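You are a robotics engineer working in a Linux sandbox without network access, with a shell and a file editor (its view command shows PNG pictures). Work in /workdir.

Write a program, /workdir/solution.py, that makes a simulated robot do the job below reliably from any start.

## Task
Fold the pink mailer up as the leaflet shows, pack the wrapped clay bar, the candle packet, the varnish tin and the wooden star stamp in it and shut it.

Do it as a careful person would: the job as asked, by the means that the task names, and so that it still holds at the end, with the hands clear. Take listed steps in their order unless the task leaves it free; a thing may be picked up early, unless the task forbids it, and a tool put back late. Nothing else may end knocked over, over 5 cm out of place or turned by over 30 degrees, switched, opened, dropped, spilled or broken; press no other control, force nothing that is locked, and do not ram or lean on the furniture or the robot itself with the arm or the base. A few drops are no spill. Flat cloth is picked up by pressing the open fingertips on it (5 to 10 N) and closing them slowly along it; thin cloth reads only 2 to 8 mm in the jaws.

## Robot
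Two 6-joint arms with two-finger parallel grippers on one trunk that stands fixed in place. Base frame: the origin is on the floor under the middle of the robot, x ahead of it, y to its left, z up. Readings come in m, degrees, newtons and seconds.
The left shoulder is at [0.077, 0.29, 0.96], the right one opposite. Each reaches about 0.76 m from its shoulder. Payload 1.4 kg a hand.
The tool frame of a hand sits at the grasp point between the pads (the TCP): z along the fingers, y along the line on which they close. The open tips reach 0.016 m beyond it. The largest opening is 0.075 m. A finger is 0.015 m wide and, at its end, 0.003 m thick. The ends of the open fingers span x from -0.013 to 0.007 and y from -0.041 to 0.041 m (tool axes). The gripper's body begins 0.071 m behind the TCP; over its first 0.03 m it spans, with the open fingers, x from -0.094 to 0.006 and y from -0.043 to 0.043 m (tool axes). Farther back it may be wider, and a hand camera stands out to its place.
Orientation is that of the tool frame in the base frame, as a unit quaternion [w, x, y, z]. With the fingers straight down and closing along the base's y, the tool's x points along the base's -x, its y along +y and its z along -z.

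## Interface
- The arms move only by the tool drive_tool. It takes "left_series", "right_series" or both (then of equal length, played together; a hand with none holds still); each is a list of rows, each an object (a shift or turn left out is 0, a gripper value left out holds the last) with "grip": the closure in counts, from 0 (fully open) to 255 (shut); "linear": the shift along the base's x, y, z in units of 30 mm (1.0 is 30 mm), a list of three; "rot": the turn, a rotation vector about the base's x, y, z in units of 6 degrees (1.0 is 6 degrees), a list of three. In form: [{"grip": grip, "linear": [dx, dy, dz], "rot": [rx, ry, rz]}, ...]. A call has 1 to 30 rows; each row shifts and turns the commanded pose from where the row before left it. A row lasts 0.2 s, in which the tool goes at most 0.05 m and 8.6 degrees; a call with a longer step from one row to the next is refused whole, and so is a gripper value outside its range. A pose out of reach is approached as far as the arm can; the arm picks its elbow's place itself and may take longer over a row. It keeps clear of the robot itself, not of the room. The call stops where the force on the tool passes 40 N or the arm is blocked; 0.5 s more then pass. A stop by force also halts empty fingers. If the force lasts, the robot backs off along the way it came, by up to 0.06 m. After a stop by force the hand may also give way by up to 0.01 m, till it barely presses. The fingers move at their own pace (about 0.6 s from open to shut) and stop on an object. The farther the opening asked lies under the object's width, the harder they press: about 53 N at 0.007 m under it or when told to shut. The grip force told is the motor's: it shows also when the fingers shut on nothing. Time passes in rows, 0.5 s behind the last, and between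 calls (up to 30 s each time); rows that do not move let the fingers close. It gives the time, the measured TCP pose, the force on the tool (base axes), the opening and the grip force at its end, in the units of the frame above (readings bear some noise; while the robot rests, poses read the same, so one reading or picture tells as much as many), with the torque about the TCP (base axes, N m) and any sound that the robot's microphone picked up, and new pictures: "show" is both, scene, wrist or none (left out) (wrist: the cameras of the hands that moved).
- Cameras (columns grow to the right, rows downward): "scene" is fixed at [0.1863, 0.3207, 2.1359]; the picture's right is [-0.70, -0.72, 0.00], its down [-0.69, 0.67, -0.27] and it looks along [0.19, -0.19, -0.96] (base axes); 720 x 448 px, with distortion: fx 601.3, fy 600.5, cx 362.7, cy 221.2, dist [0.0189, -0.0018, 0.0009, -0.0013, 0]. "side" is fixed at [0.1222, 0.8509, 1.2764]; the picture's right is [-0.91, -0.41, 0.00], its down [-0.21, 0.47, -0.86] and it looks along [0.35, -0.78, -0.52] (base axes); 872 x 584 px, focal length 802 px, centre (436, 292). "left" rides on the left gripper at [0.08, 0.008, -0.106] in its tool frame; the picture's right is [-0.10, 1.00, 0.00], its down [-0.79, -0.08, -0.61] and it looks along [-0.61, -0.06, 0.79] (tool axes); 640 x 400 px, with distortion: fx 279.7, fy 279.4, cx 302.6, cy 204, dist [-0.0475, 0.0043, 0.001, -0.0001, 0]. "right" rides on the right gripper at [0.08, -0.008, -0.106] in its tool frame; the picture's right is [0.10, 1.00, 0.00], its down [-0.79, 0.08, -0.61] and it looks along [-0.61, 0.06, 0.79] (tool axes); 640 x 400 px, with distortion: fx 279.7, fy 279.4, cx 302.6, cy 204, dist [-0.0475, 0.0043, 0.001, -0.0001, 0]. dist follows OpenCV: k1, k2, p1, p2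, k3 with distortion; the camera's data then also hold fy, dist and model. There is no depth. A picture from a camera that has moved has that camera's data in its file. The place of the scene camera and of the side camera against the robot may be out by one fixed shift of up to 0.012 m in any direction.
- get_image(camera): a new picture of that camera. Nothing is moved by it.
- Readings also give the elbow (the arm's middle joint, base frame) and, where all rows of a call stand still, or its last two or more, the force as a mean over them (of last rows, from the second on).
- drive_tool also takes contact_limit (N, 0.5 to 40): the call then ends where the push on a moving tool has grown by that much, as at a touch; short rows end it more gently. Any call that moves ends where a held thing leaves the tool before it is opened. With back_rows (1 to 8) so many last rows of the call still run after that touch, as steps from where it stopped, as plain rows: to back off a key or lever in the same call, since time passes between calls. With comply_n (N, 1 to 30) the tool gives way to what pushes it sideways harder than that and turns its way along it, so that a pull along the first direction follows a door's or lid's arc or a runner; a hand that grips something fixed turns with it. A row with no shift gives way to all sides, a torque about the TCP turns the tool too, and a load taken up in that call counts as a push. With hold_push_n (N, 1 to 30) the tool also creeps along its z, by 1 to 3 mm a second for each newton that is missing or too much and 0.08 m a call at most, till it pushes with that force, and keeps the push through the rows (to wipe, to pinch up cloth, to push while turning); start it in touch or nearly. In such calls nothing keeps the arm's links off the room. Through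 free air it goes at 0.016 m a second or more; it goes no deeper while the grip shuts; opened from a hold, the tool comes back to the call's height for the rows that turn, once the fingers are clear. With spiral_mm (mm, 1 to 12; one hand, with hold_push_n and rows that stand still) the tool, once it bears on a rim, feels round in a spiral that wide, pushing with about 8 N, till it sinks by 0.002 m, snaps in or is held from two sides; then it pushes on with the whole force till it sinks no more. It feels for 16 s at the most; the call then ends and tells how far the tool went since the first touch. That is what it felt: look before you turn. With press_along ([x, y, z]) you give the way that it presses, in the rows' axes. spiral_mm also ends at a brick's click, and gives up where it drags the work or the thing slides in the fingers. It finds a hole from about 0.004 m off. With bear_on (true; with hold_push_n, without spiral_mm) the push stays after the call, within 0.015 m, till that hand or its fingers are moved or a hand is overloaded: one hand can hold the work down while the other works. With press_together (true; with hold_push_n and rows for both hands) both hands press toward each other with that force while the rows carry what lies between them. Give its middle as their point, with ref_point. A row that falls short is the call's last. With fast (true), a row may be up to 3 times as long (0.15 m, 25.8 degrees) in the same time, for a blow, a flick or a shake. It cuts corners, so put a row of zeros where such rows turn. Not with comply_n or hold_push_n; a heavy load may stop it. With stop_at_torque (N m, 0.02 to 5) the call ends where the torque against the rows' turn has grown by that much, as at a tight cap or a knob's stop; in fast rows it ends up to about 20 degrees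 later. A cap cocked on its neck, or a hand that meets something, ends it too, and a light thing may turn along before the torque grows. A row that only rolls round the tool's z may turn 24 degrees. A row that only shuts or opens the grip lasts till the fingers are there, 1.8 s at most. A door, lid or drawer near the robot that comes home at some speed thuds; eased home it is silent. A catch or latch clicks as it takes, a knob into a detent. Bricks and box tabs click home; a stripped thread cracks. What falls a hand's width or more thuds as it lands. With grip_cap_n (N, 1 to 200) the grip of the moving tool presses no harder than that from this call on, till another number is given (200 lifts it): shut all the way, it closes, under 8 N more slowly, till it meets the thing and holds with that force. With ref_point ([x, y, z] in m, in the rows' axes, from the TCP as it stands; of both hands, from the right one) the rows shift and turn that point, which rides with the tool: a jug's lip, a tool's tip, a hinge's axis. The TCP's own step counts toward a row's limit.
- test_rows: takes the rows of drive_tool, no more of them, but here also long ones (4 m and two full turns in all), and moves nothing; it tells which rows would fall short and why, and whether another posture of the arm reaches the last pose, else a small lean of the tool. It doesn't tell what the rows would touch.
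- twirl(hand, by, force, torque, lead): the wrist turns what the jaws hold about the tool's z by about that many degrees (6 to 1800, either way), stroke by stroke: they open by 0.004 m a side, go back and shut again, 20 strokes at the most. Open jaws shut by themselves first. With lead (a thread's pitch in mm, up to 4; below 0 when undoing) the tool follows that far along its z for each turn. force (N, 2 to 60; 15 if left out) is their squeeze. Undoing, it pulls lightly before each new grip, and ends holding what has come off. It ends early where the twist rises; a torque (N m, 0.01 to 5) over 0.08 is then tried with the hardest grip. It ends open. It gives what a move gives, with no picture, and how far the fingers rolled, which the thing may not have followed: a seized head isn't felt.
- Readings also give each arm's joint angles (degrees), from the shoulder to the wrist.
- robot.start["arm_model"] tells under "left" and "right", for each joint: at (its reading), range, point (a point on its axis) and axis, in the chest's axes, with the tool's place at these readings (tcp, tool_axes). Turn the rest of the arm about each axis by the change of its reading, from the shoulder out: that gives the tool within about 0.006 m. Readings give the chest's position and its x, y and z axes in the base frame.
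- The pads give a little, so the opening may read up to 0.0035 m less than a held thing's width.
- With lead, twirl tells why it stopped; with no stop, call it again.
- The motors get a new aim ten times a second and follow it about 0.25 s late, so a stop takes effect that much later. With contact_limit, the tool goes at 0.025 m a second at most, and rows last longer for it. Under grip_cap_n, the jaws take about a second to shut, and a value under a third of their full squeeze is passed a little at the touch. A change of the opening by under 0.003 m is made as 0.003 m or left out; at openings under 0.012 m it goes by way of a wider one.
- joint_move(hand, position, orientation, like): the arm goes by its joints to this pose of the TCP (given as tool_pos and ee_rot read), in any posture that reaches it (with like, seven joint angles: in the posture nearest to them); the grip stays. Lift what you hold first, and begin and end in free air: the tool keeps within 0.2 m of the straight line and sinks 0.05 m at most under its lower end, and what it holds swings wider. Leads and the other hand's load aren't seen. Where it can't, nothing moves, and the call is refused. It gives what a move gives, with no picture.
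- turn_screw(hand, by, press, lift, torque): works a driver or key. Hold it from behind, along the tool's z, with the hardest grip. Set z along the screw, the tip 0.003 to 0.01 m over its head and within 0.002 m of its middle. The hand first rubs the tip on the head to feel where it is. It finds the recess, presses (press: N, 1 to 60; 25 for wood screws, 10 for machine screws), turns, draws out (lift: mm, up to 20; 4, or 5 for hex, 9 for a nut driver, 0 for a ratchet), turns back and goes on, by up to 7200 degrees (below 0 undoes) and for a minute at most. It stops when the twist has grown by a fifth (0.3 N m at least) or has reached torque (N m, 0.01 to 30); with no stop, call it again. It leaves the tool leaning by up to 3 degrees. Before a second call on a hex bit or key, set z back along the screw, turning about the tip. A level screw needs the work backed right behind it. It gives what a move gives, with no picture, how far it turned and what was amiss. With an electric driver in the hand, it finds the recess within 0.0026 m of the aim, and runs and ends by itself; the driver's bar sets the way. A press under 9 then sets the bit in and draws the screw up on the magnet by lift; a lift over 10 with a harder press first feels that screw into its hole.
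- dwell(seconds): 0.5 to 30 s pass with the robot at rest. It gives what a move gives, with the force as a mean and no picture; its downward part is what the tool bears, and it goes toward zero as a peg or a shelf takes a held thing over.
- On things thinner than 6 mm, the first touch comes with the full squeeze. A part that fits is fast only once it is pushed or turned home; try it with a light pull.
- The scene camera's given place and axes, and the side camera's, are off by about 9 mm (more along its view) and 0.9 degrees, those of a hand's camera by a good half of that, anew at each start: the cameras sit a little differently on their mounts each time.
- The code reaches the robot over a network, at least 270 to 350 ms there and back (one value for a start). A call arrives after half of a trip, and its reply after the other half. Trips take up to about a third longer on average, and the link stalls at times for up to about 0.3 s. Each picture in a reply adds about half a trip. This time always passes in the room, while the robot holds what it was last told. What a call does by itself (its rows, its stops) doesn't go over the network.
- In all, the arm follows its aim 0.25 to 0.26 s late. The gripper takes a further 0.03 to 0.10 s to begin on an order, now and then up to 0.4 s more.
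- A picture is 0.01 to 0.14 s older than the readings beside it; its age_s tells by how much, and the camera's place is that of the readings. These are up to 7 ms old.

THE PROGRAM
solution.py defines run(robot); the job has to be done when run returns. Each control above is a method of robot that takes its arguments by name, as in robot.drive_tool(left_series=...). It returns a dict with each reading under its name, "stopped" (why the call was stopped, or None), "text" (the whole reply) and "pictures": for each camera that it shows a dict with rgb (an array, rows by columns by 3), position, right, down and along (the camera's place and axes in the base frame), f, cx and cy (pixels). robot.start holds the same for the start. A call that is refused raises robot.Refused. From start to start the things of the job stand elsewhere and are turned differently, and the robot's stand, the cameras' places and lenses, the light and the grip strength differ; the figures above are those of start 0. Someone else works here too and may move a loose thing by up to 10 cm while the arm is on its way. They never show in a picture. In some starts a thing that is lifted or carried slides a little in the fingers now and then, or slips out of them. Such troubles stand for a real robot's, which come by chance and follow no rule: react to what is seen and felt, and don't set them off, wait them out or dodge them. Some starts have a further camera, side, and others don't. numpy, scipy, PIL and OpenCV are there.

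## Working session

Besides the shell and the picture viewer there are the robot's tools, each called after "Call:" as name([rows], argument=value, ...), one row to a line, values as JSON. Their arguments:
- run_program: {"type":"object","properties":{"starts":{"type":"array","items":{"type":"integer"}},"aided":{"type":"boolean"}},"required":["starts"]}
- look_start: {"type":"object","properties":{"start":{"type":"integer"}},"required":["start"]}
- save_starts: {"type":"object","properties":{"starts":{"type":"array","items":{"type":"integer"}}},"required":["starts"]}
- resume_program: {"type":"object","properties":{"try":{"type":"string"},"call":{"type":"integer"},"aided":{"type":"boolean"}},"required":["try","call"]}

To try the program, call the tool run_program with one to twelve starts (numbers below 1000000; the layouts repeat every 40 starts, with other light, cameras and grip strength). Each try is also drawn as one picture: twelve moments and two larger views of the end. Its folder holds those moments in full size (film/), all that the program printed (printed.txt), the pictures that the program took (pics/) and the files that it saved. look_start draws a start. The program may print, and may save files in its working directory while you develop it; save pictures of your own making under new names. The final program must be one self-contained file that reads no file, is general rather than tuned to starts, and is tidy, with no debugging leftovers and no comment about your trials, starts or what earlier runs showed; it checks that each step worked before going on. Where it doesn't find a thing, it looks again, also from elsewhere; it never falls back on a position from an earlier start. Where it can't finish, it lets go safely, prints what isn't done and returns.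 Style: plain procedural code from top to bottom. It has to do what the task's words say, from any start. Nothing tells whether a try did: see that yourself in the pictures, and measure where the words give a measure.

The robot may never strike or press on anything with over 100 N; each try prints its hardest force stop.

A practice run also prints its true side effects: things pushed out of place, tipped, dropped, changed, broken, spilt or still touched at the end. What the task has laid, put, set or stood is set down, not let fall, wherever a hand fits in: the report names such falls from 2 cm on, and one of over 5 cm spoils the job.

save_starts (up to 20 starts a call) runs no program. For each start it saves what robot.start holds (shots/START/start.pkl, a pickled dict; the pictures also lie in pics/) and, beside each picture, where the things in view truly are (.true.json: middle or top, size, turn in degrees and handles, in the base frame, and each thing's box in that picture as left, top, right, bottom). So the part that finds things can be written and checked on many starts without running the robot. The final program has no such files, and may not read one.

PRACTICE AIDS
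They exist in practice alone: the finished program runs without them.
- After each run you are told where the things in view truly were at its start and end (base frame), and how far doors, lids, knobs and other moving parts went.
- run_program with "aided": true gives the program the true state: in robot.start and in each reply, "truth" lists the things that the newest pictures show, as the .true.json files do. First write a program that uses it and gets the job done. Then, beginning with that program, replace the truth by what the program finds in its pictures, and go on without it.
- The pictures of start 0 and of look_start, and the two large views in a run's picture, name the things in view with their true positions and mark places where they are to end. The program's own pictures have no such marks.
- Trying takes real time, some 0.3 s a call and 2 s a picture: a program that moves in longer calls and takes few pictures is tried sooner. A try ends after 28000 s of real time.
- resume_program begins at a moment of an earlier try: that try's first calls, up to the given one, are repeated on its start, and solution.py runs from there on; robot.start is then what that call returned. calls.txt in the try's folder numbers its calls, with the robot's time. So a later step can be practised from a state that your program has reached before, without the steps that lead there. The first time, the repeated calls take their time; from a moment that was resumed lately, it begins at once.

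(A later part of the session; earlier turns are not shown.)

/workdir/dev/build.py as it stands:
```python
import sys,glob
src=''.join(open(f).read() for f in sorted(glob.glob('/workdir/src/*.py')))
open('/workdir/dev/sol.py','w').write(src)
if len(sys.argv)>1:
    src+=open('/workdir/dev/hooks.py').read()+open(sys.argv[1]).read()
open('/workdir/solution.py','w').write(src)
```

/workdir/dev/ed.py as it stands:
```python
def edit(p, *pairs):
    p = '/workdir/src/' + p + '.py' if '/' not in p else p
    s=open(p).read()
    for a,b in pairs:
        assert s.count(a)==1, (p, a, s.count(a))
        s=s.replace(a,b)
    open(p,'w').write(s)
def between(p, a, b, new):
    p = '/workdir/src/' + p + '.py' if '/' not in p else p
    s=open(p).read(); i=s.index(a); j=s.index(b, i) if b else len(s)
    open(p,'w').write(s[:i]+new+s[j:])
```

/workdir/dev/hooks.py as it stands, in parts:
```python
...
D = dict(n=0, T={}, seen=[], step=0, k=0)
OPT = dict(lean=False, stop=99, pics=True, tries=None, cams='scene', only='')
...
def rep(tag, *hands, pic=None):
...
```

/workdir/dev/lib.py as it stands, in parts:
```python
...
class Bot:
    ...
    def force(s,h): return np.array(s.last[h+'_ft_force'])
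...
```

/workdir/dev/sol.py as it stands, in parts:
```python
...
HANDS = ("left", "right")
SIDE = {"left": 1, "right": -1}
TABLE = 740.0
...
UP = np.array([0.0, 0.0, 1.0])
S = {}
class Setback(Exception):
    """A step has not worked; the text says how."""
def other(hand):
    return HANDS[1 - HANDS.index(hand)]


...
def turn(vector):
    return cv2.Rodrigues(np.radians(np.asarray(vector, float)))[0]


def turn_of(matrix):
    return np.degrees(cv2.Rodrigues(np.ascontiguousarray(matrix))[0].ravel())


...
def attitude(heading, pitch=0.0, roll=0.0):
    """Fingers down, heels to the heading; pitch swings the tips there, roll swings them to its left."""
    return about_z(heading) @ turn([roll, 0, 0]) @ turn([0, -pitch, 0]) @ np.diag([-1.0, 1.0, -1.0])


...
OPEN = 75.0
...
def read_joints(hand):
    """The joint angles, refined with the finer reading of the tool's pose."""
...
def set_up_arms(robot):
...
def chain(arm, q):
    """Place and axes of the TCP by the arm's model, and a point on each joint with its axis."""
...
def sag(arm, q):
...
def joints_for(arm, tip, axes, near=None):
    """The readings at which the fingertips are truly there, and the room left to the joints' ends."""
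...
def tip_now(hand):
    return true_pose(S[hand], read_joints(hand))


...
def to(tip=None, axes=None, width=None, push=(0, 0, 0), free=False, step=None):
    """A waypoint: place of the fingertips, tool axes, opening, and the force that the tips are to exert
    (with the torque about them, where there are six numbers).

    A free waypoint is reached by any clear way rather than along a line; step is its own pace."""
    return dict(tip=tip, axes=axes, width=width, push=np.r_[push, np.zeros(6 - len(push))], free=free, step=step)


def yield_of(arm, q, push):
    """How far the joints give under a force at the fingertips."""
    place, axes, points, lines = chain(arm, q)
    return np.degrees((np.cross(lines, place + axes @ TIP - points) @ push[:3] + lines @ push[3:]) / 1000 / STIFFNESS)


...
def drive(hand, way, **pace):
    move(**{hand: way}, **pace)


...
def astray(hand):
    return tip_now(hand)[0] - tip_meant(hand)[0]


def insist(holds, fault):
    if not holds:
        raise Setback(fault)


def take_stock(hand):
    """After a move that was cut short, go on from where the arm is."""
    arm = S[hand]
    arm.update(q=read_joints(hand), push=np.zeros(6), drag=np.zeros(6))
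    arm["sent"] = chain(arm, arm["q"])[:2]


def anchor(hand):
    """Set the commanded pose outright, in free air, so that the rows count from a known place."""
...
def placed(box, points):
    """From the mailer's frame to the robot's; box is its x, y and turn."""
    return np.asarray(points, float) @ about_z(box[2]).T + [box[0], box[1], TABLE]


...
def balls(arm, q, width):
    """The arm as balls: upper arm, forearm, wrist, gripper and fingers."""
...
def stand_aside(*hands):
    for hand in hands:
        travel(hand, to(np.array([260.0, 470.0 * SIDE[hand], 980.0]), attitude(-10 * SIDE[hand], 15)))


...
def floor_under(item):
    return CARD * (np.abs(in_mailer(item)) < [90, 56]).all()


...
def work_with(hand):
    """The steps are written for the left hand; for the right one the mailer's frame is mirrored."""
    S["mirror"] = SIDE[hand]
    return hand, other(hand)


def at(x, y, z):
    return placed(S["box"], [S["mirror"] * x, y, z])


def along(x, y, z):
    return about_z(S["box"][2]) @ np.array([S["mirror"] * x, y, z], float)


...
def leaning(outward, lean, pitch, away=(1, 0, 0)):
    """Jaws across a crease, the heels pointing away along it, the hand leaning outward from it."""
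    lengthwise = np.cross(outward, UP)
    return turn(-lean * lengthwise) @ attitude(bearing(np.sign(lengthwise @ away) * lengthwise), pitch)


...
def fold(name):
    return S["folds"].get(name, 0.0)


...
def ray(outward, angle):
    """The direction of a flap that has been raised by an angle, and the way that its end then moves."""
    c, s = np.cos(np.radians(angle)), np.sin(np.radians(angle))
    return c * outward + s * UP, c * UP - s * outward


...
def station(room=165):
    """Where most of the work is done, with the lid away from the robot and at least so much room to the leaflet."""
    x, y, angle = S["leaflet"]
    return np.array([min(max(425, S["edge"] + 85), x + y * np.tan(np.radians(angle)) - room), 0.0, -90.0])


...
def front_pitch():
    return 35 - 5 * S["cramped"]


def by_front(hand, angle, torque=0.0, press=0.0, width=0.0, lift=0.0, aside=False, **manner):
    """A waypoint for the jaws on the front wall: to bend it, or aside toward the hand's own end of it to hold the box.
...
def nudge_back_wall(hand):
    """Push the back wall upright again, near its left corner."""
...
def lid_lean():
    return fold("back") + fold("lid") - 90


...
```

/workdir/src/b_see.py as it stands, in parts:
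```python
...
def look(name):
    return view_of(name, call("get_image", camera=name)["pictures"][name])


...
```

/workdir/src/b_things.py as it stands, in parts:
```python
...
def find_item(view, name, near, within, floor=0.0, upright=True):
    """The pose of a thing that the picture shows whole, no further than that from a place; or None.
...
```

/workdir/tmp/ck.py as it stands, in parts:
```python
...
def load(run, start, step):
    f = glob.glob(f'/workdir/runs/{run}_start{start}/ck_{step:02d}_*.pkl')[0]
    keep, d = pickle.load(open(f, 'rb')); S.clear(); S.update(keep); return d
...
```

View /workdir/tmp/a.png

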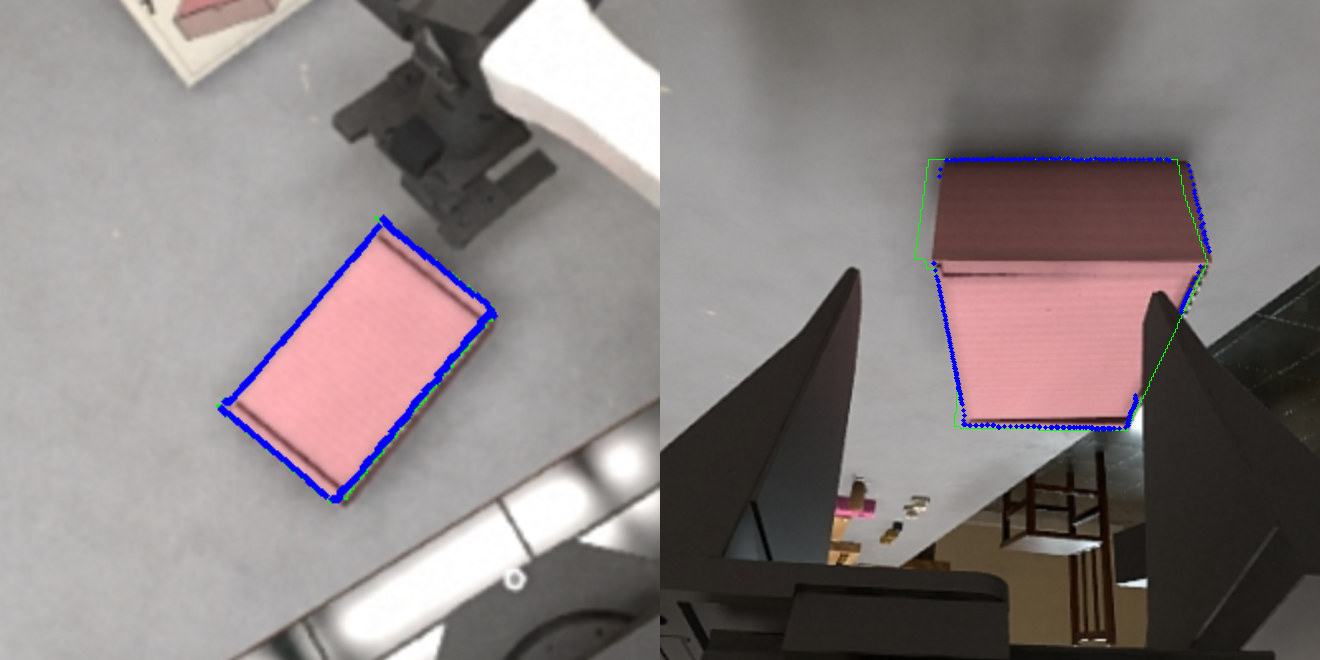

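```bash
cd /workdir; export OMP_NUM_THREADS=1 OPENBLAS_NUM_THREADS=1; cat tmp/ck.py; grep -h "\] home" runs/09[0-4]_*/out.txt | sed -E 's/ +/ /g' | cut -c1-70 | sort -k3 | awk '{print}' | head -40
cat > tmp/c1.py <<'E'
import sys; sys.path.insert(0,'/workdir/tmp')
from ck import *
names = ['up']*6+['fore']*7+['wrist']*3+['w2']*2+['body']*3+['cam']*4+['rail']*9+['fin']*22
def pose(hand, way):
    arm = S[hand]; q = joints_for(arm, way['tip'], way['axes'])[0]
    return q, q + yield_of(arm, q, way['push'])
def gap(h1, q1, w1, h2, q2, w2):
    out=[]
    for h,q,w in ((h1,q1,w1),(h2,q2,w2)):
        arm = dict(S[h], cal=np.zeros(18)); out.append(balls(arm, q - sag(arm,q), w))
    a, b = out
    d = cdist(a[:, :3], b[:, :3]) - a[:, 3:] - b[:, 3]
    i, j = np.unravel_index(d.argmin(), d.shape)
    return f'{d.min():.0f} {names[i]}{i}/{names[j]}{j}'
for st in (116,117,119,120,122,124,126,127,128,131,135,154):
    load('094', st, 9)
    side = other(S['first']); holder = other(side)
    S['box'] = station(165); work_with(holder)
    clamp = to(at(-90,7,4), leaning(along(-1,0,0),0,46), 0, -12*UP)
    qc, ac = pose(holder, clamp)
    o = f'{st} {side} box{S["box"][0]:.0f} '
    for press, lift in ((12,10),(0,10),(0,24)):
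        q, a = pose(side, by_front(side, 88, 0, press, lift=lift, aside=True))
        o += f' | {gap(side, a, 38, holder, ac, 2)}'
    o += f' | true {gap(side, q, 38, holder, qc, 2)}'
    print(o)
E
python3 tmp/c1.py
```

```text
import sys, pickle, glob
sys.path.insert(0, '/workdir/dev')
from sol import *
import sol
np.set_printoptions(precision=1, suppress=True, linewidth=200)
def load(run, start, step):
    f = glob.glob(f'/workdir/runs/{run}_start{start}/ck_{step:02d}_*.pkl')[0]
    keep, d = pickle.load(open(f, 'rb')); S.clear(); S.update(keep); return d
def gap(hand, way, names=None):
    q, room = joints_for(S[hand], way['tip'], way['axes'])
    b = balls(S[hand], q, way['width'] if way['width'] is not None else 0)
    poses = panel_poses(S['box'], S['folds'])
    out = {}
    for n in names or PANELS:
        pts = SPECKLES[n] @ poses[n][0].T + poses[n][1]
        d = cdist(b[:, :3], pts).min(1) - b[:, 3]
        out[n] = (round(d.min()), int(d.argmin()))
    return round(room), out
[631] home |r [ -1 -44 58] e[ 5 -5 -5] F[ 0 0 -15] w0.0 | dM[ 0 3 -1] 
[617] home |r [ -1 -44 58] e[ 5 -6 -5] F[ -1 1 -18] w0.0 | dM[ 0 2 -1]
[620] home |r [ -1 -45 57] e[ 5 -7 -6] F[ -1 1 -19] w0.0 | dM[ 0 3 -1]
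[666] home |r [ -3 -45 57] e[ 2 -6 -6] F[ 1 1 -12] w0.0 | dM[ 2 -1 -2]
[683] home |r [ -4 -45 57] e[ 2 -7 -6] F[ 0 1 -15] w0.0 | dM[-4 5 1] t
[660] home |r [ -4 -47 57] e[ 1 -8 -6] F[ 0 1 -14] w0.0 | dM[-2 1 1] t
[703] home |r [ -5 -45 57] e[ 1 -6 -6] F[ 0 1 -14] w0.0 | dM[-4 2 1] t
[638] home |r [ -5 -47 57] e[ 1 -8 -6] F[ 0 1 -14] w0.0 | dM[-4 5 1] t
[643] home |r [ 0 -41 59] e[ 6 -2 -4] F[ -1 0 -17] w0.0 | dM[ 0 -1 0] 
[718] home |r [ 0 -44 57] e[ 5 -5 -6] F[ -1 1 -17] w0.0 | dM[ 1 -1 1] 
[615] home |r [ 0 -44 57] e[ 5 -5 -6] F[ -1 1 -18] w0.0 | dM[-1 2 0] t
[634] home |r [ 0 -44 58] e[ 6 -5 -5] F[ -1 1 -17] w0.0 | dM[-1 1 0] t
[715] home |r [ 0 -45 58] e[ 5 -6 -5] F[ -1 0 -17] w0.0 | dM[-1 0 0] t
[683] home |r [ 0 -46 57] e[ 6 -7 -6] F[ -1 1 -17] w0.0 | dM[-2 4 0] t
[790] home |r [ 1 -40 58] e[ 6 -2 -5] F[ -1 0 -19] w0.0 | dM[-4 2 -1] 
[680] home |r [ 1 -42 58] e[ 6 -3 -5] F[ -1 0 -19] w0.0 | dM[-1 2 0] t
[615] home |r [ 1 -43 59] e[ 6 -4 -4] F[ -1 0 -16] w0.0 | dM[3 2 0] t0
[641] home |r [ 1 -44 58] e[ 6 -5 -5] F[ -1 1 -16] w0.0 | dM[-1 6 -1] 
[644] home |r [ 1 -45 57] e[ 6 -7 -6] F[ -1 1 -18] w0.0 | dM[-1 2 0] t
116 left box425  | 44 rail26/w217 | 23 rail26/w217 | 21 rail26/w217 | true 26 rail26/w217
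117 left box425  | 48 w217/w217 | 26 rail26/w217 | 23 fin55/w217 | true 29 rail26/w217
119 left box425  | 46 w217/w217 | 23 rail26/w217 | 21 fin55/w217 | true 26 rail26/w217
120 right box425  | 44 w217/w217 | 22 rail26/w217 | 22 fin55/w217 | true 22 rail26/w217
122 right box425  | 50 w217/w217 | 30 rail26/w217 | 30 rail26/w217 | true 31 rail26/w217
124 right box425  | 39 w217/w217 | 14 fin55/w217 | 11 fin55/w217 | true 13 rail25/w217
126 right box425  | 37 w217/w217 | 14 rail26/w217 | 14 rail26/w217 | true 15 rail25/w217
127 right box425  | 31 rail25/w217 | 6 fin55/w217 | 3 fin55/w217 | true 4 rail25/w217
128 right box425  | 52 w217/w217 | 30 rail26/w217 | 28 fin44/w217 | true 32 rail26/w217
131 right box425  | 44 rail26/w217 | 21 rail27/w217 | 17 fin44/w217 | true 23 fin55/rail25
135 right box425  | 52 rail27/w217 | 29 rail27/w217 | 26 rail27/w217 | true 33 fin55/rail28
154 left box412  | 33 w217/w217 | 11 rail26/w217 | 9 rail26/w217 | true 15 rail26/w217
```

```bash
cd /workdir; export OMP_NUM_THREADS=1 OPENBLAS_NUM_THREADS=1; cat > tmp/c2.py <<'E'
import sys; sys.path.insert(0,'/workdir/tmp')
from ck import *
import ck
exec(open('/workdir/tmp/c1.py').read().split('for st in')[0].split('from ck import *')[1])
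for st in (116,127,154):
    load('094', st, 9)
    side = other(S['first']); holder = other(side)
    S['box'] = station(165); work_with(holder); S['folds'].update({side+' wall': 45, 'front': 88, 'back':67})
    print(st)
    for cp, cl in ((46,0),(42,0),(46,5)):
      clamp = to(at(-90,7,4), leaning(along(-1,0,0),cl,cp), 0, -12*UP)
      qc, ac = pose(holder, clamp)
      print(' clamp', cp, cl, {k:v for k,v in ck.gap(holder, to(at(-92,16,24), clamp['axes'], 40), ['back','lid','front',holder+' wall',holder+' inner'])[1].items()})
      for x, pitch in ((50,19),(58,19),(65,19),(50,25),(50,30),(58,25)):
        out, hinge = along(0,-1,0), placed(S['box'], [-SIDE[side]*x, -56.5, 11.5])
        way = to(hinge + 14*ray(out,88)[0], leaning(out, 2, pitch, hinge - S[side]['point'][0]), 38)
        q, a = pose(side, way)
        print('   ', x, pitch, gap(side, a, 38, holder, ac, 2), ck.gap(side, way, [side+' inner', side+' wall', side+' front ear']))
E
python3 tmp/c2.py
```

```text
116
 clamp 46 0 {'back': (46, 34), 'lid': (64, 40), 'front': (19, 39), 'right wall': (3, 45), 'right inner': (15, 48)}
    50 19 23 rail26/w217 (59, {'left inner': (16, 24), 'left wall': (46, 34), 'left front ear': (21, 37)})
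    58 19 31 rail26/w217 (60, {'left inner': (14, 24), 'left wall': (40, 34), 'left front ear': (14, 37)})
    65 19 37 rail26/w217 (60, {'left inner': (13, 24), 'left wall': (35, 34), 'left front ear': (9, 37)})
    50 25 35 rail26/w217 (60, {'left inner': (2, 24), 'left wall': (46, 34), 'left front ear': (16, 37)})
    50 30 41 fin55/w217 (57, {'left inner': (-8, 24), 'left wall': (45, 34), 'left front ear': (12, 37)})
    58 25 42 fin55/w217 (59, {'left inner': (1, 24), 'left wall': (39, 34), 'left front ear': (9, 37)})
 clamp 42 0 {'back': (46, 34), 'lid': (61, 41), 'front': (23, 39), 'right wall': (3, 45), 'right inner': (16, 48)}
    50 19 22 rail26/w217 (59, {'left inner': (16, 24), 'left wall': (46, 34), 'left front ear': (21, 37)})
    58 19 30 rail26/w217 (60, {'left inner': (14, 24), 'left wall': (40, 34), 'left front ear': (14, 37)})
    65 19 36 rail26/w217 (60, {'left inner': (13, 24), 'left wall': (35, 34), 'left front ear': (9, 37)})
    50 25 33 rail26/w217 (60, {'left inner': (2, 24), 'left wall': (46, 34), 'left front ear': (16, 37)})
    50 30 44 fin44/w217 (57, {'left inner': (-8, 24), 'left wall': (45, 34), 'left front ear': (12, 37)})
    58 25 41 rail26/w217 (59, {'left inner': (1, 24), 'left wall': (39, 34), 'left front ear': (9, 37)})
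 clamp 46 5 {'back': (47, 34), 'lid': (64, 40), 'front': (20, 39), 'right wall': (3, 45), 'right inner': (11, 48)}
    50 19 39 rail26/w217 (59, {'left inner': (16, 24), 'left wall': (46, 34), 'left front ear': (21, 37)})
    58 19 46 rail26/w217 (60, {'left inner': (14, 24), 'left wall': (40, 34), 'left front ear': (14, 37)})
    65 19 53 rail26/w217 (60, {'left inner': (13, 24), 'left wall': (35, 34), 'left front ear': (9, 37)})
    50 25 49 fin55/w217 (60, {'left inner': (2, 24), 'left wall': (46, 34), 'left front ear': (16, 37)})
    50 30 56 fin55/w217 (57, {'left inner': (-8, 24), 'left wall': (45, 34), 'left front ear': (12, 37)})
    58 25 57 fin55/w217 (59, {'left inner': (1, 24), 'left wall': (39, 34), 'left front ear': (9, 37)})
127
 clamp 46 0 {'back': (46, 45), 'lid': (64, 51), 'front': (18, 50), 'left wall': (4, 35), 'left inner': (14, 37)}
    50 19 6 fin55/w217 (63, {'right inner': (16, 24), 'right wall': (46, 45), 'right front ear': (21, 48)})
    58 19 13 fin55/w217 (61, {'right inner': (14, 24), 'right wall': (40, 45), 'right front ear': (14, 48)})
    65 19 20 fin55/w217 (60, {'right inner': (13, 24), 'right wall': (35, 45), 'right front ear': (9, 48)})
    50 25 15 fin55/w217 (58, {'right inner': (2, 24), 'right wall': (46, 45), 'right front ear': (16, 48)})
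    50 30 25 fin55/w217 (54, {'right inner': (-8, 24), 'right wall': (45, 45), 'right front ear': (12, 48)})
    58 25 23 fin55/w217 (57, {'right inner': (1, 24), 'right wall': (39, 45), 'right front ear': (9, 48)})
 clamp 42 0 {'back': (46, 45), 'lid': (61, 52), 'front': (23, 50), 'left wall': (4, 34), 'left inner': (15, 37)}
    50 19 6 fin55/w217 (63, {'right inner': (16, 24), 'right wall': (46, 45), 'right front ear': (21, 48)})
    58 19 13 fin55/w217 (61, {'right inner': (14, 24), 'right wall': (40, 45), 'right front ear': (14, 48)})
    65 19 20 fin55/w217 (60, {'right inner': (13, 24), 'right wall': (35, 45), 'right front ear': (9, 48)})
    50 25 15 fin55/w217 (58, {'right inner': (2, 24), 'right wall': (46, 45), 'right front ear': (16, 48)})
    50 30 24 fin55/w217 (54, {'right inner': (-8, 24), 'right wall': (45, 45), 'right front ear': (12, 48)})
    58 25 23 fin55/w217 (57, {'right inner': (1, 24), 'right wall': (39, 45), 'right front ear': (9, 48)})
 clamp 46 5 {'back': (47, 45), 'lid': (64, 51), 'front': (20, 50), 'left wall': (2, 35), 'left inner': (10, 37)}
    50 19 21 fin55/w217 (63, {'right inner': (16, 24), 'right wall': (46, 45), 'right front ear': (21, 48)})
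    58 19 29 fin55/w217 (61, {'right inner': (14, 24), 'right wall': (40, 45), 'right front ear': (14, 48)})
    65 19 36 fin55/w217 (60, {'right inner': (13, 24), 'right wall': (35, 45), 'right front ear': (9, 48)})
    50 25 31 fin55/w217 (58, {'right inner': (2, 24), 'right wall': (46, 45), 'right front ear': (16, 48)})
    50 30 40 fin55/w217 (54, {'right inner': (-8, 24), 'right wall': (45, 45), 'right front ear': (12, 48)})
    58 25 39 fin55/w217 (57, {'right inner': (1, 24), 'right wall': (39, 45), 'right front ear': (9, 48)})
154
 clamp 46 0 {'back': (46, 34), 'lid': (64, 40), 'front': (19, 39), 'right wall': (3, 45), 'right inner': (15, 48)}
    50 19 11 rail26/w217 (61, {'left inner': (16, 24), 'left wall': (46, 34), 'left front ear': (21, 37)})
    58 19 19 rail26/w217 (59, {'left inner': (14, 24), 'left wall': (40, 34), 'left front ear': (14, 37)})
    65 19 26 rail26/w217 (58, {'left inner': (13, 24), 'left wall': (35, 34), 'left front ear': (9, 37)})
    50 25 23 rail26/w217 (56, {'left inner': (2, 24), 'left wall': (46, 34), 'left front ear': (16, 37)})
    50 30 32 fin55/w217 (52, {'left inner': (-8, 24), 'left wall': (45, 34), 'left front ear': (12, 37)})
    58 25 31 rail26/w217 (55, {'left inner': (1, 24), 'left wall': (39, 34), 'left front ear': (9, 37)})
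 clamp 42 0 {'back': (46, 34), 'lid': (61, 41), 'front': (23, 39), 'right wall': (3, 45), 'right inner': (16, 48)}
    50 19 10 rail26/w217 (61, {'left inner': (16, 24), 'left wall': (46, 34), 'left front ear': (21, 37)})
    58 19 18 rail26/w217 (59, {'left inner': (14, 24), 'left wall': (40, 34), 'left front ear': (14, 37)})
    65 19 25 rail26/w217 (58, {'left inner': (13, 24), 'left wall': (35, 34), 'left front ear': (9, 37)})
    50 25 22 rail26/w217 (56, {'left inner': (2, 24), 'left wall': (46, 34), 'left front ear': (16, 37)})
    50 30 32 fin44/w217 (52, {'left inner': (-8, 24), 'left wall': (45, 34), 'left front ear': (12, 37)})
    58 25 30 rail26/w217 (55, {'left inner': (1, 24), 'left wall': (39, 34), 'left front ear': (9, 37)})
 clamp 46 5 {'back': (47, 34), 'lid': (64, 40), 'front': (20, 39), 'right wall': (3, 45), 'right inner': (11, 48)}
    50 19 27 rail26/w217 (61, {'left inner': (16, 24), 'left wall': (46, 34), 'left front ear': (21, 37)})
    58 19 35 rail26/w217 (59, {'left inner': (14, 24), 'left wall': (40, 34), 'left front ear': (14, 37)})
    65 19 42 rail26/w217 (58, {'left inner': (13, 24), 'left wall': (35, 34), 'left front ear': (9, 37)})
    50 25 39 fin55/w217 (56, {'left inner': (2, 24), 'left wall': (46, 34), 'left front ear': (16, 37)})
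    50 30 46 fin55/w217 (52, {'left inner': (-8, 24), 'left wall': (45, 34), 'left front ear': (12, 37)})
    58 25 46 fin55/w217 (55, {'left inner': (1, 24), 'left wall': (39, 34), 'left front ear': (9, 37)})
```

```bash
cd /workdir; grep -h "   ! " runs/09*_*/out.txt runs/08*_*/out.txt | grep -v "heard: click" | sed -E 's/[0-9]+(\.[0-9]+)?/N/g' | sort | uniq -c | sort -rn | head -30 | cut -c1-330
```

```text
     21    ! N drive_tool stopped in row N (right hand): the held thing left the tool; the commanded pose is now the measured one
     20    ! N drive_tool right hand out of reach, approached as far as the arm can: row N (row N: the arm would meet the robot's body; short by N m and N degrees)
     15    ! N drive_tool left hand out of reach, approached as far as the arm can: row N (row N: the arm would meet the other arm; short by N m and N degrees)
      9    ! N drive_tool stopped in row N (left hand): the force on the tool passed its limit at N N (the readings are from after the stop); the commanded pose is now the measured one
      6    ! N drive_tool right hand out of reach, approached as far as the arm can: row N (row N: the arm would meet the other arm; short by N m and N degrees)
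      5    ! N drive_tool the right forearm leant on something, up to N N
      5    ! N drive_tool stopped in row N (left hand): the held thing left the tool; the commanded pose is now the measured one
      4    ! refused drive_tool
      4    ! N drive_tool the left forearm leant on something, up to N N
      3    ! N drive_tool stopped in row N (right hand): the force on the tool passed its limit at N N (the readings are from after the stop); the commanded pose is now the measured one
      3    ! N drive_tool stopped in row N (right hand): the arm was blocked; the commanded pose is now the measured one
      2    ! N drive_tool stopped in row N (right hand): the arm was blocked (hand on something outside); the commanded pose is now the measured one
      2    ! N drive_tool left hand out of reach, approached as far as the arm can: row N (row N: the arm would meet the robot's body; short by N m and N degrees)
      1    ! N drive_tool heard: thud
```

```bash
cd /workdir; rm -rf src_ctx15; cp -r src src_ctx15; cat dev/ed.py; cat > tmp/ed1.py <<'E'
import sys; sys.path.insert(0,'/workdir/dev')
from ed import *
between('a_core', 'def send(', 'def drive(', '''def shift_between(start, end):
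    return end[0] - start[0], turn_of(end[1] @ start[1].T)


def part_way(start, end, share):
    shift, swing = shift_between(start, end)
    return (start[0] + share * shift, turn(share * swing) @ start[1]) + end[2:]


def row_between(start, end):
    shift, swing = shift_between(start, end)
    return dict(linear=(shift / 30).tolist(), rot=(swing / 6).tolist(), grip=int(round(255 * max(0, 1 - end[2] / OPEN))))


def send(aims, show=None, jolts=0, **options):
    """Command the poses in turn; go on where card has slid out of the jaws, and after so many stops by force."""
    ways, count = {hand: [S[hand]["sent"]] for hand in aims}, 0
    for goals in zip(*aims.values()):
        shifts = [shift_between(way[-1], goal) for way, goal in zip(ways.values(), goals)]
        parts = int(max(max(np.linalg.norm(shift) / 49.5, np.linalg.norm(swing) / 8.5) for shift, swing in shifts)) + 1
        count += parts
        for way, goal in zip(ways.values(), goals):
            way += [part_way(way[-1], goal, k / parts) for k in range(1, parts + 1)]
    for first in range(0, count, 30):
        series = {hand + "_series": list(map(row_between, way[first:first + 30], way[first + 1:])) for hand, way in ways.items()}
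        reply = call("drive_tool", **series, **(dict(options, show=show) if show and first + 30 >= count else options))
        cut = re.search(r"row (\\d+)", reply["text"])
        done = min(first + (int(cut[1]) if cut else 30), count)
        for hand, way in ways.items():
            S[hand]["sent"] = way[done][:2]
        if reply["stopped"]:
            # A stop puts the commanded pose of both arms where they are.
            idle = {hand: [S[hand]["sent"] + (S[hand]["width"],)] * 2 for hand in HANDS if hand not in ways}
            for hand in HANDS:
                S[hand]["sent"] = chain(S[hand], read_joints(hand))[:2]
            jolts -= "passed its limit" in reply["text"]
            insist(jolts >= 0 and re.search("left the tool|passed its limit", reply["text"]), "a move was stopped: " + str(reply["stopped"]))
            send(idle)
            return send({hand: way[min(done + 1, count):] for hand, way in ways.items()}, show, jolts, **options)
        for hand, short in re.findall(r"(left|right) hand out of reach.*?short by ([\\d.]+) m", reply["text"]):
            before, after = (pose[:2] for pose in ways[hand][done - 1:done + 1])
            S[hand]["sent"] = part_way(after, before, min(1, 1000 * float(short) / (np.linalg.norm(after[0] - before[0]) + 1e-6)))
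        insist("out of reach" not in reply["text"], "a move has fallen short")


def call(name, **arguments):
    try:
        reply = getattr(S["robot"], name)(**arguments)
    except S["robot"].Refused as refusal:
        raise Setback("a call was refused: " + str(refusal))
    if "clock" in reply:
        S["reply"] = reply
    S["heard"] += re.findall("click", reply["text"])
    return reply


''')
E
grep -n "take_stock" src/*.py dev/*.py | grep -v "dev/sol.py"; grep -n "except Setback\|suppress(Setback" src/*.py
```

```text
def edit(p, *pairs):
    p = '/workdir/src/' + p + '.py' if '/' not in p else p
    s=open(p).read()
    for a,b in pairs:
        assert s.count(a)==1, (p, a, s.count(a))
        s=s.replace(a,b)
    open(p,'w').write(s)
def between(p, a, b, new):
    p = '/workdir/src/' + p + '.py' if '/' not in p else p
    s=open(p).read(); i=s.index(a); j=s.index(b, i) if b else len(s)
    open(p,'w').write(s[:i]+new+s[j:])
src/a_core.py:298:                take_stock(hand)
src/a_core.py:307:            take_stock(hand)
src/a_core.py:336:def take_stock(hand):
src/a_shape.py:199:        with suppress(Setback):
src/a_shape.py:203:        with suppress(Setback):
src/a_shape.py:207:        with suppress(Setback):
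src/a_shape.py:212:        with suppress(Setback):
src/f_run.py:80:        except Setback as trouble:
src/f_run.py:113:        except Setback:
src/f_run.py:116:        with suppress(Setback):
```

```bash
cd /workdir; python3 - <<'E'
s=open('tmp/ed1.py').read()
s=s.replace('''            insist(jolts >= 0 and re.search("left the tool|passed its limit", reply["text"]), "a move was stopped: " + str(reply["stopped"]))
''','''            if jolts < 0 or not re.search("left the tool|passed its limit", reply["text"]):
                cut_short(reply["stopped"])
''').replace('''        insist("out of reach" not in reply["text"], "a move has fallen short")
''','''        if "out of reach" in reply["text"]:
            cut_short("out of reach")


def cut_short(why):
    """Give up a move; what follows goes on from where the arms are."""
    for hand in HANDS:
        q = read_joints(hand)
        S[hand].update(q=q, aim=q, push=np.zeros(6), drag=np.zeros(6))
    raise Setback(f"a move was cut short: {why}")
''').replace('''        raise Setback("a call was refused: " + str(refusal))''','''        cut_short(refusal)''')
s+='''
between('a_core', 'def take_stock(', 'def anchor(', '')
edit('d_fold',
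 ("""    if fold("back") < 66:
        nudge_back_wall(holder)
    clamp_ears""", """    clamp_ears"""),
 ("""    nudge_back_wall(hand)
    if fold(wall) < 25:
""", """    if fold(wall) < 25:
        nudge_back_wall(hand)
"""),
 ("""leaning(along(-1, 0, 0), 0, 46), max(17, 8.4 + 0.92 * (87 - fold("back"))) + S["draw"]
    drive(hand, [to(at(-90, 16, 155), axes, 40, free=True), to(at(-92, 16, 46), step=20)], rest=1)
    drive(hand, to(at(-92, 16, height + 6.5)), step=5, rest=2, grip_cap_n=200)
    drive(hand, to(at(-91, 16, height) - astray(hand) * [0.5, 0.5, 1]), step=3, rest=2)
""", """leaning(along(-1, 0, 0), 3, 46), max(17, 8.4 + 0.92 * (87 - fold("back"))) + S["draw"]
    way = np.interp(fold("back"), [58, 67], [20, 16])
    drive(hand, [to(at(-90, way, 155), axes, 40, free=True), to(at(-92, way, 46), step=20)], rest=1)
    drive(hand, to(at(-92, way, height + 6.5)), step=5, rest=2, grip_cap_n=200)
    drive(hand, to(at(-91, way, height) - astray(hand) * [0.5, 0.5, 1]), step=3, rest=2)
"""),
 ("""    out, hinge = along(0, -1, 0), placed(S["box"], [-SIDE[hand] * (50 if aside else S["beyond"]), -56.5, 1.5 + lift])
    pitch = front_pitch() if not aside else 19 if fold(hand + " wall") < 70 else 36
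""", """    flap = fold(hand + " wall")
    way, pitch = (S["beyond"], front_pitch()) if not aside else (50, 19) if flap < 25 else (56, 19) if flap < 70 else (50, 36)
    out, hinge = along(0, -1, 0), placed(S["box"], [-SIDE[hand] * way, -56.5, 1.5 + lift])
"""))
edit('b_things',
 ("""        if np.linalg.norm(middle[:2] - near[:2]) > within or middle[0] < 120:
            continue
""", """        on_leaflet = cdist(np.linspace(view["pose"][0], middle, 120), S["fixtures"]).min() < 16
        if np.linalg.norm(middle[:2] - near[:2]) > within or middle[0] < 120 or on_leaflet:
            continue
"""))
edit('c_things',
 ("""    if name in S["items"] and floor_under(near):
        nearer_first""", """    tried, inside = [], name in S["items"] and floor_under(near)
    if inside:
        nearer_first"""),
 ("""    tried = []
    for view in chained(views or [look("scene")], *searches):
        item = find_item(view, name, near, 560)
""", """    for view in chained(views or [look("scene")], *searches):
        item = find_item(view, name, near, 130 if inside and len(tried) < 3 else 560)
"""))
edit('e_lid',
 ("""    rep('home', hand, pic='scene')
""", """    rep('home', hand, pic='scene')
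    insist(tip_now(hand)[0][2] < TABLE + 67, "the lid does not go home")
"""),
 ("lid_lean() > 82", "lid_lean() > 76"))
'''
open('tmp/ed1.py','w').write(s)
E
grep -n "def find_item" src/*.py; head -3 src/b_things.py src/c_survey.py src/b_see.py
```

```text
src/b_things.py:79:def find_item(view, name, near, within, floor=0.0, upright=True):
==> src/b_things.py <==


# ---------------------------------------------------------------- the table and what is on it

==> src/c_survey.py <==


# ---------------------------------------------------------------- calibration

==> src/b_see.py <==


# ---------------------------------------------------------------- cameras
```

```bash
cd /workdir; python3 tmp/ed1.py && cat > dev/e20.py <<'E'
def run(robot):
    sys.stdout = open('out.txt', 'w', buffering=1)
    set_up_arms(robot)
    for hand in HANDS: anchor(hand)
    stand_aside(*HANDS)
    print('astray', astray('left'), astray('right'))
    for goal, step in (([150, -60, 850], 30), ([150, -60, 850], 12)):
        drive('right', to(np.array([330., -200, 850]), attitude(20, 15), free=True)); drive('right', to(), rest=2)
        print('astray before', astray('right'))
        try: drive('right', to(np.array(goal, float)), step=step)
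        except Setback as t: print(t)
        print('at', tip_now('right')[0], 'sent', S['right']['sent'][0], 'read', S['reply']['right_tool_pos'])
        drive('right', to(np.array([330., -200, 850])), rest=2)
        print('astray after', astray('right'))
        anchor('right')
    drive('left', to(np.array([400., 60, 900]), attitude(-30, 15), free=True))
    drive('right', to(np.array([400., -200, 900]), attitude(30, 15), free=True)); drive('right', to(), rest=2)
    print('astray before', astray('right'))
    try: drive('right', to(np.array([400., 20, 900])), step=25)
    except Setback as t: print(t)
    print('at', tip_now('right')[0], 'sent', S['right']['sent'][0], 'read', S['reply']['right_tool_pos'])
    drive('right', to(np.array([400., -200, 900])), rest=2)
    print('astray after', astray('right'))
E
python3 dev/build.py dev/e20.py; python3 dev/lint.py
```

```text
shadows state in try_creases
shadows angles in try_creases
unused local None in run
unused local None in call
unused local b in rep
unused local a in rep
unused local None in run
unused local set_up_arms in run
shadows set_up_arms in run
never used: ['_set_up']
keys read, never written: set() written, never read: set()
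```

Call:
run_program(starts=[3], aided=true)

```text
start 3: the program ran to its end; ended at 37 s after 19 calls; force stops 0; side effects: none; picture: runs/095_start3/film.png
truly, at the start (base frame, m): pink mailer middle [0.378, -0.062, 0.741], turned -104.0 degrees; wrapped clay bar middle [0.477, 0.336, 0.749], turned 65.0 degrees; pink mailer inside top [0.382, -0.063, 0.743], turned -104.0 degrees; candle packet middle [0.522, 0.149, 0.749], turned -167.0 degrees; varnish tin middle [0.474, -0.356, 0.749], turned 78.0 degrees; wooden star stamp middle [0.252, -0.297, 0.749], turned 94.0 degrees; pink mailer right front ear middle [0.267, -0.152, 0.741], turned to -0.0 degrees (shut 90.0, open 0.0); pink mailer right outer wall middle [0.347, -0.181, 0.741], turned to -0.0 degrees (shut 90.0, open 0.0); pink mailer right wall top middle [0.339, -0.213, 0.741], turned to 0.0 degrees (shut 90.0, open 0.0); pink mailer right inner wall middle [0.331, -0.244, 0.741], turned to 0.0 degrees (shut 90.0, open 0.0); pink mailer front wall middle [0.295, -0.041, 0.741], turned to 0.0 degrees (shut 90.0, open 0.0); pink mailer right back ear middle [0.431, -0.195, 0.741], turned to 0.0 degrees (shut 90.0, open 0.0); pink mailer back wall middle [0.461, -0.084, 0.741], turned to -0.0 degrees (shut 90.0, open 0.0); roller hand crank middle [0.394, 0.639, 0.761], turned -82.0 degrees; pink mailer left front ear middle [0.325, 0.07, 0.741], turned to -0.0 degrees (shut 90.0, open 0.0); pink mailer right lid wing middle [0.518, -0.205, 0.741], turned to 0.0 degrees (shut 90.0, open 0.0)
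truly, at the end (base frame, m): pink mailer middle [0.378, -0.062, 0.741], turned -104.0 degrees; wrapped clay bar middle [0.477, 0.336, 0.749], turned 65.0 degrees; pink mailer inside top [0.382, -0.063, 0.743], turned -104.0 degrees; candle packet middle [0.522, 0.149, 0.749], turned -167.0 degrees; varnish tin middle [0.474, -0.356, 0.749], turned 78.0 degrees; wooden star stamp middle [0.252, -0.297, 0.749], turned 94.0 degrees; pink mailer left outer wall middle [0.409, 0.057, 0.741], turned to -0.0 degrees (shut 90.0, open 0.0); pink mailer left wall top middle [0.417, 0.089, 0.741], turned to 0.0 degrees (shut 90.0, open 0.0); pink mailer left inner wall middle [0.425, 0.12, 0.741], turned to 0.0 degrees (shut 90.0, open 0.0); pink mailer right back ear middle [0.431, -0.195, 0.741], turned to 0.0 degrees (shut 90.0, open 0.0); pink mailer left front ear middle [0.325, 0.07, 0.741], turned to -0.0 degrees (shut 90.0, open 0.0); pink mailer right outer wall middle [0.347, -0.181, 0.741], turned to -0.0 degrees (shut 90.0, open 0.0); pink mailer right wall top middle [0.339, -0.213, 0.741], turned to 0.0 degrees (shut 90.0, open 0.0); pink mailer left back ear middle [0.489, 0.028, 0.741], turned to 0.0 degrees (shut 90.0, open 0.0); pink mailer right inner wall middle [0.331, -0.244, 0.741], turned to 0.0 degrees (shut 90.0, open 0.0); pink mailer right lid wing middle [0.518, -0.205, 0.741], turned to 0.0 degrees (shut 90.0, open 0.0)
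truly, parts that move: pink mailer right front ear turns from 90 (shut) to 0 (open) degrees: -0 at the start, -0 to -0 on the way, -0 at the end; pink mailer right outer wall turns from 90 (shut) to 0 (open) degrees: -0 at the start, -0 to -0 on the way, -0 at the end; pink mailer right wall top turns from 90 (shut) to 0 (open) degrees: 0 at the start, 0 to 0 on the way, 0 at the end; pink mailer right inner wall turns from 90 (shut) to 0 (open) degrees: 0 at the start, 0 to 0 on the way, 0 at the end; pink mailer front wall turns from 90 (shut) to 0 (open) degrees: 0 at the start, 0 to 0 on the way, 0 at the end; pink mailer right back ear turns from 90 (shut) to 0 (open) degrees: 0 at the start, 0 to 0 on the way, 0 at the end; pink mailer back wall turns from 90 (shut) to 0 (open) degrees: -0 at the start, -0 to -0 on the way, -0 at the end; pink mailer left front ear turns from 90 (shut) to 0 (open) degrees: -0 at the start, -0 to -0 on the way, -0 at the end
```

```bash
cd /workdir; cut -c1-220 runs/095_start3/out.txt
```

```text
astray [ 0.3 -1.2  1.7] [-2.4  2.1  0.7]
astray before [-4.8  0.8 -6.1]
   ! 7 drive_tool right hand out of reach, approached as far as the arm can: row 7 (row 7: the arm would meet the robot's body; short by 0.015 m and 0.0 degrees)
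a move was cut short: out of reach
at [182.3 -90.7 846.4] sent [183.3 -84.4 867.2] read [0.181, -0.0878, 0.8652]
astray after [-2.7 -0.  -1.9]
astray before [0.  1.3 0.7]
   ! 12 drive_tool right hand out of reach, approached as far as the arm can: row 17 (row 17: the arm would meet the robot's body; short by 0.007 m and 0.0 degrees)
a move was cut short: out of reach
at [181.8 -88.1 846.8] sent [181.6 -83.  867.2] read [0.1807, -0.0855, 0.8656]
astray after [-2.3 -0.2 -4.1]
astray before [-2.8 -0.4 -3.6]
   ! 18 drive_tool right hand out of reach, approached as far as the arm can: row 5 (row 5: the arm would meet the other arm; short by 0.016 m and 0.0 degrees)
a move was cut short: out of reach
at [400.9 -96.4 899.2] sent [399.9 -93.6 917.4] read [0.4014, -0.096, 0.9213]
astray after [-0.7  0.6 -0.7]
```

```bash
cd /workdir; cat > dev/e21.py <<'E'
OPT.update(lean=False, tries=6, cams='scene', only='')
_clamp = clamp_ears
def clamp_ears(hand):
    _clamp(hand)
    if os.getcwd().split('start')[-1] in ('165', '174', '182', '167') and not D.get('injected'):
        D['injected'] = True
        raise Setback('INJECTED')
E
python3 dev/build.py dev/e21.py; export OMP_NUM_THREADS=1 OPENBLAS_NUM_THREADS=1; python3 dev/dry.py 7 34 | grep -v lag | tail -20
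```

```text
7 box [463. -25. -67.] edge 300 B [440. -65.   0.] A 425.0 rows 5022 parks 3 slides 2 18s
     arms raise_long_walls:1647 17.2 (28, 17)
34 box [ 398. -140.  112.] edge 180 B [331.  65. 180.] A 419.0 rows 4932 parks 2 slides 2 17s
     body lay_blank:2183>slide_blank:1521 -3.4 left
     body <genexpr>:1601>scoop:1556 10.2 right
     arms raise_long_walls:1640 17.2 (17, 34)
     arms raise_long_walls:1644 15.3 (17, 17)
     body pick_up:1273>travel:579 7.8 left
     body put_in:1370>pick_up:1288 5.9 left
     body put_in:1370>pick_up:1289 9.1 left
     body put_in:1370>pick_up:1292 9.2 left
     body put_in:1370>pick_up:1293 9.0 left
```

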